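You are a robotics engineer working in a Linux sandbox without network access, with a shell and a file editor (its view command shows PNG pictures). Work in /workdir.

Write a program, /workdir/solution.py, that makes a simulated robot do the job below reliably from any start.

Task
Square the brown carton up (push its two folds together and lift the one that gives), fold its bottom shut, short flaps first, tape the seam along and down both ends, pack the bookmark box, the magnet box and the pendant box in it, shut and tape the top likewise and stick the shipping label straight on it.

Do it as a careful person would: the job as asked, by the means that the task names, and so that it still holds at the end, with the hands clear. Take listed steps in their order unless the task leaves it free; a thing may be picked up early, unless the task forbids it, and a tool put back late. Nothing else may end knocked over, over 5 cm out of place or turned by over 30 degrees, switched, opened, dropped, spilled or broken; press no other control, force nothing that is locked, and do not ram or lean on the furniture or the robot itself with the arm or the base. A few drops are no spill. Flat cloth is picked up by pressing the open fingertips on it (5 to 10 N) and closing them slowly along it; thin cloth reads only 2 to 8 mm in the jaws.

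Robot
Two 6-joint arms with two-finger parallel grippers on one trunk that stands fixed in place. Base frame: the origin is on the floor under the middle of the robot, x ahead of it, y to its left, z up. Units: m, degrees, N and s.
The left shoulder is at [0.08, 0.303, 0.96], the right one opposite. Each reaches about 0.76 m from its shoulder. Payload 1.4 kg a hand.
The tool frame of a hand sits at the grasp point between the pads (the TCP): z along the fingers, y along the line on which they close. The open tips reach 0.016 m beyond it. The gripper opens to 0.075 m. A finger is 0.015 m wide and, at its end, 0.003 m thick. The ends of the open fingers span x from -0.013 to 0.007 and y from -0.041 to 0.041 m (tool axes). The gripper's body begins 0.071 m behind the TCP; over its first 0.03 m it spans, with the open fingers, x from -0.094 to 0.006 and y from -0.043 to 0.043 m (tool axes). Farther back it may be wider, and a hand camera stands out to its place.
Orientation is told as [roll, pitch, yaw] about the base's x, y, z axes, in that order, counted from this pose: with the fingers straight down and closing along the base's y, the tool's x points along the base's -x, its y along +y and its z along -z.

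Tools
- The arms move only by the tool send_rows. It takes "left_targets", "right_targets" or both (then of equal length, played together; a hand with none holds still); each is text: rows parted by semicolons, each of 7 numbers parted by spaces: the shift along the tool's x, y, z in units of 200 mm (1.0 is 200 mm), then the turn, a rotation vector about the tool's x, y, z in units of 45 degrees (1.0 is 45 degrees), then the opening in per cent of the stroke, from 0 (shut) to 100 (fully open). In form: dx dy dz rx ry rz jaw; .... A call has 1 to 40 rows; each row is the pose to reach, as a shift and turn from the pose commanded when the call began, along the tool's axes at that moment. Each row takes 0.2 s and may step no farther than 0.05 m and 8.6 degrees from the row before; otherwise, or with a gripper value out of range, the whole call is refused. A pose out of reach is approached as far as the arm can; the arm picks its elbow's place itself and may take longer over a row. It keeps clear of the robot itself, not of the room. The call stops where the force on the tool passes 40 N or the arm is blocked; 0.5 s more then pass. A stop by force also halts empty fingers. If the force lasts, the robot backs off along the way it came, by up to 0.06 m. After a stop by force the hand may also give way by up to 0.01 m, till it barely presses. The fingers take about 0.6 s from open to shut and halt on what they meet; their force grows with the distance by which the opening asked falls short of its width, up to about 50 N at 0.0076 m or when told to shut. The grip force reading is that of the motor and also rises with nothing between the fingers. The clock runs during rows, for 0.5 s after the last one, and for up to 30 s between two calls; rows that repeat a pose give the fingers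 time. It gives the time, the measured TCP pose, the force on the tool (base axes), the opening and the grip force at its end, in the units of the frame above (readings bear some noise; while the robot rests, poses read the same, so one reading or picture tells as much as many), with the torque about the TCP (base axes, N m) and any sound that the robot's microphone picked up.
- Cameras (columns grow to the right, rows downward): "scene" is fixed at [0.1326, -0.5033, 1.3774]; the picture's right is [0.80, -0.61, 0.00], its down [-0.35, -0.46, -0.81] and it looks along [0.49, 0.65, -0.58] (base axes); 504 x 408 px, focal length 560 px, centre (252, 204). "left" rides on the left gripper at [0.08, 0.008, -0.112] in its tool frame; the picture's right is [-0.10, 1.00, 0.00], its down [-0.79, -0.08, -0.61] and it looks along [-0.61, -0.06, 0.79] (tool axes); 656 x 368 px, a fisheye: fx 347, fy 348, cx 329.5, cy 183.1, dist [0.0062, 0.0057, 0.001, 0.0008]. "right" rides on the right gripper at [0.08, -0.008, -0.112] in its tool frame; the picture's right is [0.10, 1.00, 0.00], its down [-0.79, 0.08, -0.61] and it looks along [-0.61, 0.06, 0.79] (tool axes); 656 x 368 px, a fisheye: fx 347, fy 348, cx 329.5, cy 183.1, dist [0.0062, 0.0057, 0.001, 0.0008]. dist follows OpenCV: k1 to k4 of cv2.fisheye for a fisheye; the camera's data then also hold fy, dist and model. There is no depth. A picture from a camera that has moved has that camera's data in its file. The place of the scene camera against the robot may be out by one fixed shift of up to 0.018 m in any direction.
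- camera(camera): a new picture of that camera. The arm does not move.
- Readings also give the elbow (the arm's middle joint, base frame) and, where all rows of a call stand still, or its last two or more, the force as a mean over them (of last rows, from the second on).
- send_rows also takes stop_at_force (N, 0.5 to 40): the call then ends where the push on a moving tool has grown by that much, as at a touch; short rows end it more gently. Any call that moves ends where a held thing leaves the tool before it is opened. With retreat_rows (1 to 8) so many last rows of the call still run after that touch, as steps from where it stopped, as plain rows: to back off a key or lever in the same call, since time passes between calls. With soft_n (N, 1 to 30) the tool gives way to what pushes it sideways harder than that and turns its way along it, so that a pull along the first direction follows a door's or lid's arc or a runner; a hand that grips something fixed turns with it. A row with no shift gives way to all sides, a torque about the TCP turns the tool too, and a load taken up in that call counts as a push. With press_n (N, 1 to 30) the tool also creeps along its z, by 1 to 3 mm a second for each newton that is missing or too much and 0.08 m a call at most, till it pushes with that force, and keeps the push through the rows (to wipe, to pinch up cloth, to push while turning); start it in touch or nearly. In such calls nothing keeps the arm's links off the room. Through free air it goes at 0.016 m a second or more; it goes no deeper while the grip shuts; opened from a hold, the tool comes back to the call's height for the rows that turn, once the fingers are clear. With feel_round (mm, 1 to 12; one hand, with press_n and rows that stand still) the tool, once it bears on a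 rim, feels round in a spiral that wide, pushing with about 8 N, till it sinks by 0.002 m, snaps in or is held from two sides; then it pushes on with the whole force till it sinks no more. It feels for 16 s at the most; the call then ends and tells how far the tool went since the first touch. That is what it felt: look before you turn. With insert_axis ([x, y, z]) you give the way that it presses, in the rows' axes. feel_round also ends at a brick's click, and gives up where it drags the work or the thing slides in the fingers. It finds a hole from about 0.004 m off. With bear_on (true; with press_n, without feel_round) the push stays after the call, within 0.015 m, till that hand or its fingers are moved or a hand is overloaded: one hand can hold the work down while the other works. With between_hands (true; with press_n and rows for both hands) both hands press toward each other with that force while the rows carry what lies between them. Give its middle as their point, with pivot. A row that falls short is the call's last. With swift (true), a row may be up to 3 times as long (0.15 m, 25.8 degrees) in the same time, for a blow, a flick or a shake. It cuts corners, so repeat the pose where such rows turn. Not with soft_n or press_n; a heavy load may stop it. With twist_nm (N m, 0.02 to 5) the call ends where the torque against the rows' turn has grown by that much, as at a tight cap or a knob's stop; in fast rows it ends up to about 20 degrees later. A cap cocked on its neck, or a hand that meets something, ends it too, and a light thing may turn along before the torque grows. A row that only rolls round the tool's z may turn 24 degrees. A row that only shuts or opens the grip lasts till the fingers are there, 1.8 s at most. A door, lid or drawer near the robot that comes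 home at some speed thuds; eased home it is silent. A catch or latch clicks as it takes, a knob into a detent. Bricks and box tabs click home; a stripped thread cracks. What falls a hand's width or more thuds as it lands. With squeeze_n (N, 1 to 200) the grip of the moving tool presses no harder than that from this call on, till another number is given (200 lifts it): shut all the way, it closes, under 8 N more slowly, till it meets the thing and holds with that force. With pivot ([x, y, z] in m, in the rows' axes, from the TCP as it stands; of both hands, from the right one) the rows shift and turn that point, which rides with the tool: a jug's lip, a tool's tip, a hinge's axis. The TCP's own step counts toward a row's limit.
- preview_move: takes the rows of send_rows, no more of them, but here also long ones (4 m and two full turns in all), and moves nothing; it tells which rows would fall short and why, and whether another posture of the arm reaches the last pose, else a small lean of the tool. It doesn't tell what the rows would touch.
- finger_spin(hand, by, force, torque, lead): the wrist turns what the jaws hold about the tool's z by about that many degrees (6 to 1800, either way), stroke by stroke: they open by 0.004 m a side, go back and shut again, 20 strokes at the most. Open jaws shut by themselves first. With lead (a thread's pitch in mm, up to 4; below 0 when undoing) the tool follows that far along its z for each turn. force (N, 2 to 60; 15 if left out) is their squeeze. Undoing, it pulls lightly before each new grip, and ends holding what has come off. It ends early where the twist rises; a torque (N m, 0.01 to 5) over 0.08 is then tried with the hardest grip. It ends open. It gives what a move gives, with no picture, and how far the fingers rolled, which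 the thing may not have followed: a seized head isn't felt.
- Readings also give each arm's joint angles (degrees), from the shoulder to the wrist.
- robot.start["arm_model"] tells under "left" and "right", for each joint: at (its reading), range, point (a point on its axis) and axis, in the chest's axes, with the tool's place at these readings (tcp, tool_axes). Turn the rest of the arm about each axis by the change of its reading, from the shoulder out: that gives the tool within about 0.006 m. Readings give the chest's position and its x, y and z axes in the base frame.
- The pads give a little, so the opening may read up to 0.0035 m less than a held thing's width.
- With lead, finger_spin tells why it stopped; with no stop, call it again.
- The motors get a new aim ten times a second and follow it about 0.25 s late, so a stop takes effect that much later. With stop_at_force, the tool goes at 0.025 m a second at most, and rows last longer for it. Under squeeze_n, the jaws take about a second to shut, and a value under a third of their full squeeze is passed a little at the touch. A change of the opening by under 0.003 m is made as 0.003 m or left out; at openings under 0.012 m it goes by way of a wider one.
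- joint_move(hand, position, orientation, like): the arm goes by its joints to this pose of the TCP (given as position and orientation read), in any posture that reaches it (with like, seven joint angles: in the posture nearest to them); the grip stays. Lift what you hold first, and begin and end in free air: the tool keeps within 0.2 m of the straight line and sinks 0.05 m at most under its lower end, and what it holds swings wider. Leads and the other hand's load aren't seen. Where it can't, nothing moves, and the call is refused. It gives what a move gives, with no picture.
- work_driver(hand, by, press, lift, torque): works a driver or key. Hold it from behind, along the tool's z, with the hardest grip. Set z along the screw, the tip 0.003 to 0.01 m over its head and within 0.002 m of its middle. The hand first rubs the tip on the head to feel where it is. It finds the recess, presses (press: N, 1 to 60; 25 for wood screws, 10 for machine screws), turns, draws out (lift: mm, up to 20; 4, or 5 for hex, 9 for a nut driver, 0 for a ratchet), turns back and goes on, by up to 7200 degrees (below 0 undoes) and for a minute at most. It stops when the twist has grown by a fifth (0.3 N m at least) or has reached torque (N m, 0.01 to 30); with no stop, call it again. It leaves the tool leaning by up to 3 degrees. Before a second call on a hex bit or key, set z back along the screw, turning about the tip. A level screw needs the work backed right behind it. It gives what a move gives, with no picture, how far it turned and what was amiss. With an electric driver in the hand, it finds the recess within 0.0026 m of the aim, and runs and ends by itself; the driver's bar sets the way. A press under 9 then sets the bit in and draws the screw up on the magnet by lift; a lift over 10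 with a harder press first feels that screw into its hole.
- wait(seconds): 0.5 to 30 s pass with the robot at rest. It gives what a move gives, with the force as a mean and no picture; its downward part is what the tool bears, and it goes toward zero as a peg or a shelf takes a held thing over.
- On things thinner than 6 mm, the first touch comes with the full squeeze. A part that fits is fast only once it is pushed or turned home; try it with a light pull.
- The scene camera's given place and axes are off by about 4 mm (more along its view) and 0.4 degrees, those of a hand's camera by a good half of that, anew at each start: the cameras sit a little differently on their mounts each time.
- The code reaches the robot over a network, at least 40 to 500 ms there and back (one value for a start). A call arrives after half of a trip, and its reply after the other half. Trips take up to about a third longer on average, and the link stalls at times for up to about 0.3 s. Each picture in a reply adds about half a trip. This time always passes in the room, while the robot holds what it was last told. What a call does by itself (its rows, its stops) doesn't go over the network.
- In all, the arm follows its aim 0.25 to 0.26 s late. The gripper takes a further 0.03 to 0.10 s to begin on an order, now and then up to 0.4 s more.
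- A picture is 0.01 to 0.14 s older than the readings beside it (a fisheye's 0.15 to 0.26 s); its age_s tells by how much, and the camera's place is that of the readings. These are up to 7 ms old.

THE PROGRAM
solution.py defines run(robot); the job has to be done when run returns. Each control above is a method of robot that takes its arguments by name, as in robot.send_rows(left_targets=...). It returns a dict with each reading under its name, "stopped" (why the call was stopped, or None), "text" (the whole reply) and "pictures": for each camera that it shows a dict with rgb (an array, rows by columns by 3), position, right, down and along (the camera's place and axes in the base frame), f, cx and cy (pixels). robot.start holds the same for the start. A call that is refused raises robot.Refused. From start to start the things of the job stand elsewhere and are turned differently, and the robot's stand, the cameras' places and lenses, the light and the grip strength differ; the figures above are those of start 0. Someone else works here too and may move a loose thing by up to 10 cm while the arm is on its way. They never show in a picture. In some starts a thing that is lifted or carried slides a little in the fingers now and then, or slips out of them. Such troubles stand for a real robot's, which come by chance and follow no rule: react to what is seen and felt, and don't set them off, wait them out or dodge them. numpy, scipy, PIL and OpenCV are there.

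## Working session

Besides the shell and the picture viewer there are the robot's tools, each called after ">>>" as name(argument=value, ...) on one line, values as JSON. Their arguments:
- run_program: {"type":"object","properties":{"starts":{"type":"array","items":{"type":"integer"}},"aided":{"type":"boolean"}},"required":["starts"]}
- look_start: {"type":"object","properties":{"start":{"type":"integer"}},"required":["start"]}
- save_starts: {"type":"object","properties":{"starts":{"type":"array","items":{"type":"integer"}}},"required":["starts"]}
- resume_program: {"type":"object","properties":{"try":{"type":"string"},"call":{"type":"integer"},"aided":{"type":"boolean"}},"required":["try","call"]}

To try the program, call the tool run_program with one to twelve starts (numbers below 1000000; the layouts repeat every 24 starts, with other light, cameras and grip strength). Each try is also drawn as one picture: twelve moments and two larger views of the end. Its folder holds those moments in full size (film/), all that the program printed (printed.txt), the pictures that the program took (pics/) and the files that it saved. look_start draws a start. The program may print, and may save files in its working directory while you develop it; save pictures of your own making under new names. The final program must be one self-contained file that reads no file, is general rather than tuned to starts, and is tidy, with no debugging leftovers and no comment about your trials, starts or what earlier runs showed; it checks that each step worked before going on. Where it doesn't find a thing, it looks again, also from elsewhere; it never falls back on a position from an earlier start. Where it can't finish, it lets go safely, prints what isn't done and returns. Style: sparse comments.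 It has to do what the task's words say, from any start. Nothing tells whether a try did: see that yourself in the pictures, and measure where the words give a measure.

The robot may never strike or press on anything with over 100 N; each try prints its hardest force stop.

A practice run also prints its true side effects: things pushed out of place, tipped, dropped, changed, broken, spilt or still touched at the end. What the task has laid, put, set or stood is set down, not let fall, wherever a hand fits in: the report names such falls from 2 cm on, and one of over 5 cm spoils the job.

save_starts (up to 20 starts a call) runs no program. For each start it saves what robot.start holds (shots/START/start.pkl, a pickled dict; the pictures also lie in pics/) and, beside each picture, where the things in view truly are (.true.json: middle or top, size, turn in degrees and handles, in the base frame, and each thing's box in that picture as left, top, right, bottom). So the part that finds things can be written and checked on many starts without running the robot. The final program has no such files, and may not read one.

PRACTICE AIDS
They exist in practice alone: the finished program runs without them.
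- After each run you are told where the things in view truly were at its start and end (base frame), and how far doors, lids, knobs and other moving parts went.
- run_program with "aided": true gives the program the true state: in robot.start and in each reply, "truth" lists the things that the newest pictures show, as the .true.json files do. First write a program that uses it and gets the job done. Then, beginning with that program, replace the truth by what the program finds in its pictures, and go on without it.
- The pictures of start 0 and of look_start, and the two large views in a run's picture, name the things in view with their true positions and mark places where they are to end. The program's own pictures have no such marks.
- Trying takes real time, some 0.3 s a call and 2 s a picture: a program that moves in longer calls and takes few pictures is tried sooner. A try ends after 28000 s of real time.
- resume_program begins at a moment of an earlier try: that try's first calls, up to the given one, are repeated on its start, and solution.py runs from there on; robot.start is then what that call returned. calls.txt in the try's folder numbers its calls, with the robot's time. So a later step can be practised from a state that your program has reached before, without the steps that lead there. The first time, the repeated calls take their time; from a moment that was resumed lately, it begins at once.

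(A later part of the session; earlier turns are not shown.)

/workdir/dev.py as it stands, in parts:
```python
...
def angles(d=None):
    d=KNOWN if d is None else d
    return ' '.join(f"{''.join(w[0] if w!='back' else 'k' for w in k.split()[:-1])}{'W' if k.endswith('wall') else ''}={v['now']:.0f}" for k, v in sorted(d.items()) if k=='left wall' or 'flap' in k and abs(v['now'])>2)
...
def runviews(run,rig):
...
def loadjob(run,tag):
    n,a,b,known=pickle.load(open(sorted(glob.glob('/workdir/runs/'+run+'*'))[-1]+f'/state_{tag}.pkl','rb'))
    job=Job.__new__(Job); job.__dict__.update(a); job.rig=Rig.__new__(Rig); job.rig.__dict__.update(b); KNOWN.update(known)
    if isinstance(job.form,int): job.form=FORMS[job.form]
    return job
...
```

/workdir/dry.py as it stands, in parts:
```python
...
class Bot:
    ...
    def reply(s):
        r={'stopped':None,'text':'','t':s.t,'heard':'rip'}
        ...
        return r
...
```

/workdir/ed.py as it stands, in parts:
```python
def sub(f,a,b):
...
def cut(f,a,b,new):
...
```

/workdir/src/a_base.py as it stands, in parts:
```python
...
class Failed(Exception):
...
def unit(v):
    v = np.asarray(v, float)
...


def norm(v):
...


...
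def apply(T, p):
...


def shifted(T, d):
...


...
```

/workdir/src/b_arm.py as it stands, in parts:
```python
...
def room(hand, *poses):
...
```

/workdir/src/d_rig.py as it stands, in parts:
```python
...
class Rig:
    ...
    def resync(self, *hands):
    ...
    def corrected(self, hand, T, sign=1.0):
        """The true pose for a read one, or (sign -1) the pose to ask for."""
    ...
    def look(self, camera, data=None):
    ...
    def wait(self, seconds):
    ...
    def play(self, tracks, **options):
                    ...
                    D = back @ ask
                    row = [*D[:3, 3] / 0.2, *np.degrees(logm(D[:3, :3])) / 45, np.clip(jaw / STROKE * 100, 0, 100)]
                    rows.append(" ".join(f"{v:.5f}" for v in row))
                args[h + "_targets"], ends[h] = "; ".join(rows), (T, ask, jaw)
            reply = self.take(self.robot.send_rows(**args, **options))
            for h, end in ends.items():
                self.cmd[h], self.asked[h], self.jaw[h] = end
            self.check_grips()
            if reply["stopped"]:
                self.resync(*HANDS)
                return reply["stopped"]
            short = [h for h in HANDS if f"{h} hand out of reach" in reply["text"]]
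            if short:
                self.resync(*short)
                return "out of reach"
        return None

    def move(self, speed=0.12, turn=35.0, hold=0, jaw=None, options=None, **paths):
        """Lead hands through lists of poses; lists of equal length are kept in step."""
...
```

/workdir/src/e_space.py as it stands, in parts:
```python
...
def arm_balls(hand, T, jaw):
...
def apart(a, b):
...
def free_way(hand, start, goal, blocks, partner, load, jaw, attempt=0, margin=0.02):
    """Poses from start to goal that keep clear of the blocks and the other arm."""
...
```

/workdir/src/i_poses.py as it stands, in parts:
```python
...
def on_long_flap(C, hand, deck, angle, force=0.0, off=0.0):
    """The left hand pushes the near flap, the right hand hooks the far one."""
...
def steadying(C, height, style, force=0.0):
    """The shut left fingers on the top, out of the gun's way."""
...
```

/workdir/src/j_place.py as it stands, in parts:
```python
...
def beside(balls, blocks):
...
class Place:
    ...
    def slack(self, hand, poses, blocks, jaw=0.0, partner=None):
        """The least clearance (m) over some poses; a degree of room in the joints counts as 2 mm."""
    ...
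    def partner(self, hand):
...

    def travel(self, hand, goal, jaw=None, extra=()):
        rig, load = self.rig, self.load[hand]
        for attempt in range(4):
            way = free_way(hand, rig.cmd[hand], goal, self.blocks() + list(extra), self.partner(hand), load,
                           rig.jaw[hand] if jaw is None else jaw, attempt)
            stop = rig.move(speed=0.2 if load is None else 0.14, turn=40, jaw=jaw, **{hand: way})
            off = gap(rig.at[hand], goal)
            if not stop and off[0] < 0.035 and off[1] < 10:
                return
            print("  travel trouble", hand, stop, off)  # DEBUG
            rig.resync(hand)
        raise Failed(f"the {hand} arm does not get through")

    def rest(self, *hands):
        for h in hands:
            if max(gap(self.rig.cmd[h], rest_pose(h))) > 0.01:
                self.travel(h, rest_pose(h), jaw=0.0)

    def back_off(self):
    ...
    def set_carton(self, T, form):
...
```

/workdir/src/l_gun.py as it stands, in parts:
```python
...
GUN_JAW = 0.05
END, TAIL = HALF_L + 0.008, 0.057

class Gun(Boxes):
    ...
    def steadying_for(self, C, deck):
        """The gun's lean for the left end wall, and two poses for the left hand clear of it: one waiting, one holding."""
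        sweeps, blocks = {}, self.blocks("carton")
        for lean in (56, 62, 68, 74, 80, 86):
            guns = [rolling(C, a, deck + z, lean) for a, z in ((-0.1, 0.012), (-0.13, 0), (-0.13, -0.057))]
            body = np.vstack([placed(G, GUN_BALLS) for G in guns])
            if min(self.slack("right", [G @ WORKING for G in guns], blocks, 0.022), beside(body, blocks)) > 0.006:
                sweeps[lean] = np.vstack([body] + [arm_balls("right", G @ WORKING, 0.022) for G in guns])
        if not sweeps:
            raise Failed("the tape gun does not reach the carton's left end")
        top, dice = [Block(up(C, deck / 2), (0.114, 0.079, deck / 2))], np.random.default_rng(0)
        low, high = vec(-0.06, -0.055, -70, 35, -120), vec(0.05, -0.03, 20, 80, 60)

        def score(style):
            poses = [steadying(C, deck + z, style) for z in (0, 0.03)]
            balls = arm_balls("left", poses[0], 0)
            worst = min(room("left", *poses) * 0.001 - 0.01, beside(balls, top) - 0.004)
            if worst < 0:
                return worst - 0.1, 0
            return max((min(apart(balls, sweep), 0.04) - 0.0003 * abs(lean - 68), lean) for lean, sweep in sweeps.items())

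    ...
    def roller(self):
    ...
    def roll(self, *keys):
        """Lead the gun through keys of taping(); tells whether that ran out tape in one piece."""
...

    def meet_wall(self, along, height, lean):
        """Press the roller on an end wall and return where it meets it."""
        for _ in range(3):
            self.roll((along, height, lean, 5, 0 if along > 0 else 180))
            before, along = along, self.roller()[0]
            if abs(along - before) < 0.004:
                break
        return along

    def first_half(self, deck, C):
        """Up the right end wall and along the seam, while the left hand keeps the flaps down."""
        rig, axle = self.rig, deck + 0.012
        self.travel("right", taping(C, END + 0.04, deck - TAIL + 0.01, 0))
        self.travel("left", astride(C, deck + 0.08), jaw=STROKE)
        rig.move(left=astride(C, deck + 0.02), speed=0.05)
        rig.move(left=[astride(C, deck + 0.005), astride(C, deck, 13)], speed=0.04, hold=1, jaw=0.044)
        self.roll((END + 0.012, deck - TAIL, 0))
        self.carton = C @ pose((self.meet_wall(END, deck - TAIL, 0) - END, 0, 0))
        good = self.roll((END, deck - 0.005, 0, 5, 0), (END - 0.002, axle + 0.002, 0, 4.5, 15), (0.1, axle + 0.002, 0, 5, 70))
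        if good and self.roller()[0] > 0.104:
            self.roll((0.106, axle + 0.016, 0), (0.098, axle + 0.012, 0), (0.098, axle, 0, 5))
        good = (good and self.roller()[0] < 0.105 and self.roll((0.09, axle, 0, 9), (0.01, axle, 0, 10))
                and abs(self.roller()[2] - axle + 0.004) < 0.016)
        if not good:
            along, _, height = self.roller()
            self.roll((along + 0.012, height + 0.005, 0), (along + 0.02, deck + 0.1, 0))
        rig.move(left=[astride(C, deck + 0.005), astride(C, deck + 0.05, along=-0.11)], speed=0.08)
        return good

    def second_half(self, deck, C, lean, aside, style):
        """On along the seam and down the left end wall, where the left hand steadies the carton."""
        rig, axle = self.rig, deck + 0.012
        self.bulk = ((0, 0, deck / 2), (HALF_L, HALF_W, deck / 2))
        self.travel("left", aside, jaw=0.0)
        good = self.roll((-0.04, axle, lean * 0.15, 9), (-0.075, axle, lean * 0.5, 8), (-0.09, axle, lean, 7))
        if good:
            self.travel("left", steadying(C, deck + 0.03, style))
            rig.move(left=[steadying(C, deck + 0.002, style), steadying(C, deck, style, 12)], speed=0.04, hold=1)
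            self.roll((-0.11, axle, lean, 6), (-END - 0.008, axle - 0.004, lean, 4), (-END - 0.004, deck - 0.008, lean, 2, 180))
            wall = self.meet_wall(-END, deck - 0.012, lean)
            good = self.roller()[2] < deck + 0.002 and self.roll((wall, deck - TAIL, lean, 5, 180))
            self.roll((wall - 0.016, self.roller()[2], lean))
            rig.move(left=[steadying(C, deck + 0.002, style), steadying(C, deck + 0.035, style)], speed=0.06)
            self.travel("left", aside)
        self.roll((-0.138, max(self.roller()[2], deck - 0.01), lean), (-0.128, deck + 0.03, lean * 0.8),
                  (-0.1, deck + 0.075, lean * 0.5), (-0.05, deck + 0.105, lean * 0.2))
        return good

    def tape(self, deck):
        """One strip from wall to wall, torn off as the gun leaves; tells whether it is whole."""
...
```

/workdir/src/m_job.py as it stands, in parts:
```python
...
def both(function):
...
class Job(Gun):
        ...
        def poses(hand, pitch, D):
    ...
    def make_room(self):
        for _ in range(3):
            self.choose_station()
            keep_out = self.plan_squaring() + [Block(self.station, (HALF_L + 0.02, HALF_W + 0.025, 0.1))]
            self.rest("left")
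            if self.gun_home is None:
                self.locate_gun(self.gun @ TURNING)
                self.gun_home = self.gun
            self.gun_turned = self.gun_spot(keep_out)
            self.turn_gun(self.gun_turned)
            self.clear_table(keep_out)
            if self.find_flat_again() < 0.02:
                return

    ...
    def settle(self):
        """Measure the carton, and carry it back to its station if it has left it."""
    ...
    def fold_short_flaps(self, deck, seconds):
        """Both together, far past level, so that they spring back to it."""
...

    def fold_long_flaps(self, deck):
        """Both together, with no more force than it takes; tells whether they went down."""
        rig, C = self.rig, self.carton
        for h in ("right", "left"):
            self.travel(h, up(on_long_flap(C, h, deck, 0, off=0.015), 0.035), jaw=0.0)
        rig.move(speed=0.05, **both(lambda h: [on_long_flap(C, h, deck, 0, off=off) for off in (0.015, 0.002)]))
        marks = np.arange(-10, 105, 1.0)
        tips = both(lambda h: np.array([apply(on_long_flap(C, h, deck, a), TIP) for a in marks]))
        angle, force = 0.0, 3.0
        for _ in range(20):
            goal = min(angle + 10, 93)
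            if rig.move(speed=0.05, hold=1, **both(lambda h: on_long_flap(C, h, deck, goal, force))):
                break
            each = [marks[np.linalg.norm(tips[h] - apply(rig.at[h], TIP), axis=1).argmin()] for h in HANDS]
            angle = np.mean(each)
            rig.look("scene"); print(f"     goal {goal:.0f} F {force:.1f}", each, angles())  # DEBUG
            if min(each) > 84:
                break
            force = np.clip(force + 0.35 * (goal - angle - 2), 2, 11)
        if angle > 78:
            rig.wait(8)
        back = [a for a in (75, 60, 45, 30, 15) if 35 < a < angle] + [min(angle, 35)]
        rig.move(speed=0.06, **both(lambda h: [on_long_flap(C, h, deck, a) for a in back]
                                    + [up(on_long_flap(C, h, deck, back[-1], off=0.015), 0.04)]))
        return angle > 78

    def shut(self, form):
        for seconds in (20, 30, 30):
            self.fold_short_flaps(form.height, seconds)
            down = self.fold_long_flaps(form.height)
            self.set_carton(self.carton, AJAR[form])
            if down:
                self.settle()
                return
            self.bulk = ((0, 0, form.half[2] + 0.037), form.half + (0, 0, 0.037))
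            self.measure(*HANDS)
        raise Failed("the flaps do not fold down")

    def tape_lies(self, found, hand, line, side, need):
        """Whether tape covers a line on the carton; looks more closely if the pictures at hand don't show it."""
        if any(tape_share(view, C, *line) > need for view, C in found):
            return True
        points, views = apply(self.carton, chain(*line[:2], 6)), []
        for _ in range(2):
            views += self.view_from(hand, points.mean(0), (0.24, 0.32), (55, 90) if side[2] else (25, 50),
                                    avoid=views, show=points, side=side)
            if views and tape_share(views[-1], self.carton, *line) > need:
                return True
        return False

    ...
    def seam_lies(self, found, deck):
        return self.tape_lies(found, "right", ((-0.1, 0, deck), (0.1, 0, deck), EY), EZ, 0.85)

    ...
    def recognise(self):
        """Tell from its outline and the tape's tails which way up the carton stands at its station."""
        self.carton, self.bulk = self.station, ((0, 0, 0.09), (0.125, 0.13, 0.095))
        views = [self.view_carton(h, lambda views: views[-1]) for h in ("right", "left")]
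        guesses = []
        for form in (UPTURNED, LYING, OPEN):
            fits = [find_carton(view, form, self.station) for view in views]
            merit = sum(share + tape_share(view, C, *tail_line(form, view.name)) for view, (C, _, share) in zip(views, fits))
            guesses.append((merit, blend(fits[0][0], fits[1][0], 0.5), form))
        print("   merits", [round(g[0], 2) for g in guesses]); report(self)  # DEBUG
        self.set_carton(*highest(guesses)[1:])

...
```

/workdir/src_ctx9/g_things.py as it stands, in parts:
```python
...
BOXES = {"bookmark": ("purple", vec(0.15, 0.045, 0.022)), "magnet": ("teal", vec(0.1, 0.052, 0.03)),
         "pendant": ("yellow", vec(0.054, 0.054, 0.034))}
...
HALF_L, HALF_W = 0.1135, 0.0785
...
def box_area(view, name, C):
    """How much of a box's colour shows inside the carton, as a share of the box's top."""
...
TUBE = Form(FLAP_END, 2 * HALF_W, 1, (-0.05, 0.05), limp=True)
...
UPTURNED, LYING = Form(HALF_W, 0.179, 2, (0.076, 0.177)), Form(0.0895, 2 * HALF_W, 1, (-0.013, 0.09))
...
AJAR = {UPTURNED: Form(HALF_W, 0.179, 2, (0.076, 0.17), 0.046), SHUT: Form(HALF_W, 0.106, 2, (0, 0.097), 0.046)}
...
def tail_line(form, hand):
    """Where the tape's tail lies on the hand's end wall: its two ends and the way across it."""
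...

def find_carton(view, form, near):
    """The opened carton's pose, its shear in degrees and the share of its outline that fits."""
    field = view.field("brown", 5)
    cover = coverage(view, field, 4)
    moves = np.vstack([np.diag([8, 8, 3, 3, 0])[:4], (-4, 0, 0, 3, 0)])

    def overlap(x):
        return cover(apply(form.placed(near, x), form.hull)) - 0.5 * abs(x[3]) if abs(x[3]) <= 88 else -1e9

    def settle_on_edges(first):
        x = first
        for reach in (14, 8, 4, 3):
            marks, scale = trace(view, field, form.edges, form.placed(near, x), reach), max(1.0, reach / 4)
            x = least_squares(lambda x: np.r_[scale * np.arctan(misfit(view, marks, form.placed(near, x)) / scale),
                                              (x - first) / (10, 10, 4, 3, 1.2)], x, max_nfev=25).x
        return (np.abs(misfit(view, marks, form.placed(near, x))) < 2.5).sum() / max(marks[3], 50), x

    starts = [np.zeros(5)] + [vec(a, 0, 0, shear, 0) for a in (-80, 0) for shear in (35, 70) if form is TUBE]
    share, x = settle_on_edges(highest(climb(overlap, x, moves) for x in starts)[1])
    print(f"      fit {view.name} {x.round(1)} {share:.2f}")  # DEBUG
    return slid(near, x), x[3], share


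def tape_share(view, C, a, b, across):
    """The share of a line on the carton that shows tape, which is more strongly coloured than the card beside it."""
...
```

View /workdir/v/m.png

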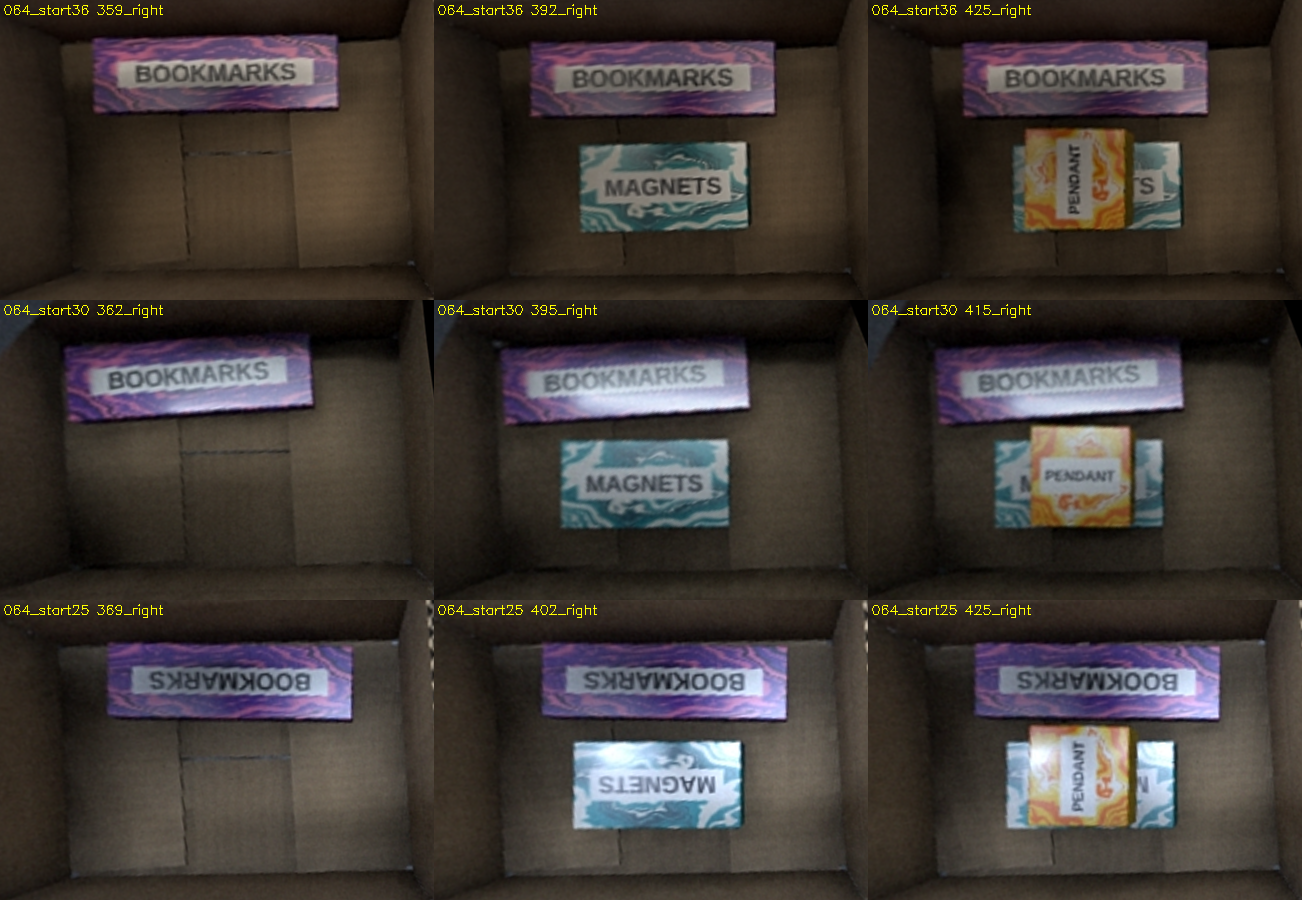

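```bash
cd /workdir && cp -r src src_ctx10 && python3 - <<'E'
from ed import *
# travel
cut('j_place.py','    def travel(self','    def rest(self','''    def travel(self, hand, goal, jaw=None, extra=()):
        rig, load, blocks, stops = self.rig, self.load[hand], self.blocks() + list(extra), 0
        for attempt in range(5):
            way = free_way(hand, rig.cmd[hand], goal, blocks, self.partner(hand), load, rig.jaw[hand] if jaw is None else jaw, stops)
            stop = rig.move(speed=0.2 if load is None else 0.14, turn=40, jaw=jaw, **{hand: way})
            off = gap(rig.at[hand], goal)
            held_up = stop or off[0] > 0.035 or off[1] > 10
            if off[0] > 0.005 and load is None or held_up: print("  travel off", hand, stop, np.round(off, 3), (rig.at[hand] - goal)[:3, 3])  # DEBUG
            if not held_up and (off[0] < 0.008 or load is not None or attempt > stops):
                return
            rig.resync(hand)
            if held_up:
                stops += 1
                steps = [shifted(rig.cmd[hand], 0.025 * unit(d)) for d in itertools.product((-1, 0, 1), (-1, 0, 1), (0, 1)) if any(d)]
                rig.move(speed=0.06, **{hand: max(steps, key=lambda T: self.slack(hand, [T], blocks, rig.jaw[hand], self.partner(hand)))})
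        raise Failed(f"the {hand} arm does not get through")

''')
sub('d_rig.py','''            if reply["stopped"]:
                self.resync(*HANDS)
''','''            if reply["stopped"]:
                self.wait(0.5)
                self.resync(*HANDS)
''')
# long flaps
cut('m_job.py','    def fold_long_flaps(self','    def tape_lies(self','''    def fold_long_flaps(self, deck):
        """Both together, with no more force than it takes; returns the angle up to which they were under the fingers."""
        rig, C = self.rig, self.carton
        for h in ("right", "left"):
            self.travel(h, up(on_long_flap(C, h, deck, 0, off=0.015), 0.035), jaw=0.0)
        rig.move(speed=0.05, **both(lambda h: [on_long_flap(C, h, deck, 0, off=off) for off in (0.015, 0.002)]))
        marks = np.arange(-10, 105, 1.0)
        tips = [np.array([apply(on_long_flap(C, h, deck, a), TIP) for a in marks]) for h in HANDS]
        angle, peak, forces = 0.0, 0.0, vec(3, 3)
        for _ in range(26):
            goal = min(angle + (9 if 20 < angle < 50 else 12), 93)
            if rig.move(speed=0.05, hold=1, **{h: on_long_flap(C, h, deck, goal, force) for h, force in zip(HANDS, forces)}):
                break
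            each = marks[[np.linalg.norm(way - apply(rig.at[h], TIP), axis=1).argmin() for h, way in zip(HANDS, tips)]]
            rig.look("scene"); print(f"     goal {goal:.0f} F {forces.round(1)}", each, angles())  # DEBUG
            peak, lags = max(peak, forces.mean()), goal - each - 3
            forces = np.clip(forces + 0.2 * lags + 0.12 * lags.mean(), 2, 11)
            if forces.mean() < peak / 2 - 0.5:
                angle = min(angle, 70)
                break
            angle = each.min()
            if angle > 84:
                break
        if angle > 78:
            rig.wait(8)
        back = [a for a in (75, 60, 45, 30, 15) if 35 < a < angle] + [min(angle, 35)]
        rig.move(speed=0.06, **both(lambda h: [on_long_flap(C, h, deck, a) for a in back]
                                    + [up(on_long_flap(C, h, deck, back[-1], off=0.015), 0.04)]))
        return angle

    def shut(self, form, angle=0.0):
        """Fold the flaps of one face; the short ones are passed over once the long ones stand at an angle."""
        for seconds in (20, 30, 30, 30):
            if angle < 20:
                self.fold_short_flaps(form.height, seconds)
            last = self.fold_long_flaps(form.height)
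            angle = max(angle, last)
            self.set_carton(self.carton, AJAR[form])
            if last <= 78:
                self.bulk = ((0, 0, form.half[2] + 0.037), form.half + (0, 0, 0.037))
            self.settle()
            if last > 78:
                return
        raise Failed("the flaps do not fold down")

''')
sub('m_job.py','''        for _ in range(3):
            if not self.tape(deck):
                self.set_carton(self.carton, AJAR[form])
                if not self.seam_lies(self.settle(), deck):
                    continue
''','''        for attempt in range(4):
            if not self.tape(deck):
                self.set_carton(self.carton, AJAR[form])
                if not self.seam_lies(self.settle(), deck):
                    if attempt % 2:
                        self.shut(form, 45)
                    continue
''')
sub('m_job.py','''        return self.tape_lies(found, "right", ((-0.1, 0, deck), (0.1, 0, deck), EY), EZ, 0.85)''','''        return self.tape_lies(found, "right", seam_line(deck), EZ, 0.85)''')
sub('g_things.py','''def find_carton(view''','''def seam_line(deck):
    return (-0.1, 0, deck), (0.1, 0, deck), EY


def find_carton(view''')
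sub('m_job.py','''            merit = sum(share + tape_share(view, C, *tail_line(form, view.name)) for view, (C, _, share) in zip(views, fits))
''','''            merit = sum(share + tape_share(view, C, *tail_line(form, view.name))
                        + (tape_share(view, C, *seam_line(form.height)) - 0.3 if form is UPTURNED else 0)
                        for view, (C, _, share) in zip(views, fits))
''')
sub('m_job.py','''which way up''','''which way up''') 
sub('m_job.py',"from its outline and the tape's tails which","from its outline and its tape which")
# tape
sub('l_gun.py','END, TAIL = HALF_L + 0.008, 0.057','END, TAIL = HALF_L + 0.008, 0.052')
sub('l_gun.py','''    def meet_wall(self, along, height, lean):''','''    def meet_wall(self, along, height, lean, force):''')
sub('l_gun.py','''self.roll((along, height, lean, 5, 0 if along > 0 else 180))''','''self.roll((along, height, lean, force, 0 if along > 0 else 180))''')
sub('l_gun.py','''self.meet_wall(END, deck - TAIL, 0) - END''','''self.meet_wall(END, deck - TAIL, 0, 6) - END''')
sub('l_gun.py','''self.roll((END, deck - 0.005, 0, 5, 0), (END''','''self.roll((END, deck - 0.005, 0, 6, 0), (END''')
cut('l_gun.py','''            self.travel("left", steadying(C, deck + 0.03, style))''','''            self.travel("left", aside)
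''','''            level = min(deck, self.roller()[2] - 0.008)
            self.travel("left", steadying(C, deck + 0.025, style))
            rig.move(left=[steadying(C, deck + 0.002, style), steadying(C, deck, style, 12)], speed=0.04, hold=1)
            for wide in (0.008, 0.018):
                self.roll((-0.11, axle, lean, 6), (-END - wide, level + 0.007, lean, 4), (-END - wide / 2, level - 0.013, lean, 2, 180))
                wall = self.meet_wall(-END, level - 0.017, lean, 5)
                if self.roller()[2] < level - 0.003:
                    break
            good = self.roller()[2] < level - 0.003 and self.roll((wall, level - TAIL, lean, 5.5, 180))
            self.roll((wall - 0.016, self.roller()[2], lean))
            rig.move(left=[steadying(C, deck + 0.002, style), steadying(C, deck + 0.018, style)], speed=0.06)
''')
sub('l_gun.py','''((-0.1, 0.012), (-0.13, 0), (-0.13, -0.057))]''','''((-0.1, 0.012), (-0.13, 0), (-0.125, -TAIL), (-0.14, -TAIL))]''')
sub('l_gun.py','''[arm_balls("right", G @ WORKING, 0.022) for G in guns])''','''[arm_balls("right", self.rig.corrected("right", G @ WORKING, -1), 0.022) for G in guns])''')
sub('l_gun.py','''            poses = [steadying(C, deck + z, style) for z in (0, 0.03)]
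            balls = arm_balls("left", poses[0], 0)
            worst = min(room("left", *poses) * 0.001 - 0.01, beside(balls, top) - 0.004)
            if worst < 0:
                return worst - 0.1, 0
            return max((min(apart(balls, sweep), 0.04)''','''            poses = [steadying(C, deck + z, style) for z in (0, 0.025)]
            worst = min(room("left", *poses) * 0.001 - 0.01, beside(arm_balls("left", poses[0], 0), top) - 0.004)
            if worst < 0:
                return worst - 0.1, 0
            balls = arm_balls("left", self.rig.corrected("left", up(poses[0], 0.01), -1), 0)
            return max((min(apart(balls, sweep), 0.05)''')
# inside
sub('k_boxes.py','> 0.25:','> 0.12:')
E
cat > t50.py <<'E'
from dev import *
import io,contextlib
for run in ('064_start36','064_start30','064_start25'):
    job=loadjob(run,'9')
    for name,v in runviews(run,job.rig):
        if name in {'064_start36':('359_right','392_right','425_right'),'064_start30':('362_right','395_right','415_right'),'064_start25':('369_right','402_right','425_right')}[run]:
            with contextlib.redirect_stdout(io.StringIO()): a=[round(float(box_area(v,n,job.carton)),2) for n in BOXES]
            print(run,name,a)
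job=loadjob('064_start32','1'); C=job.carton
for name,v in runviews('064_start32',job.rig):
    if 130<int(name.split('_')[0])<275: print(name,end=' '); find_carton(v,TUBE,C)
E
python3 t50.py
```

```text
064_start36 359_right [0.55, 0.0, 0.0]
064_start36 392_right [0.45, 0.34, 0.09]
064_start36 425_right [0.49, 0.07, 0.63]
064_start30 362_right [0.55, 0.0, 0.02]
064_start30 395_right [0.37, 0.41, 0.06]
064_start30 415_right [0.39, 0.11, 0.35]
064_start25 369_right [0.6, 0.0, 0.0]
064_start25 402_right [0.57, 0.37, 0.01]
064_start25 425_right [0.56, 0.08, 0.26]
167_left       fit left [-10.    0.5   0.9  87.8  -1.8] 0.98
170_right       fit right [-17.9  -1.3  -0.5  84.8  -1.6] 0.96
212_left       fit left [-18.3   2.9   0.2  88.3  -1.3] 0.92
215_right       fit right [-26.4   1.3  -1.4  85.   -2.1] 1.00
259_left       fit left [144.3   5.2  12.7 -18.7   0.3] 0.42
262_left       fit left [142.1  91.8  27.1   9.8   0.1] 0.38
267_right       fit right [-66.6  32.6  -8.4  55.7  -2. ] 0.85
270_right       fit right [-57.8  23.6  -8.   22.3   0. ] 0.38
```

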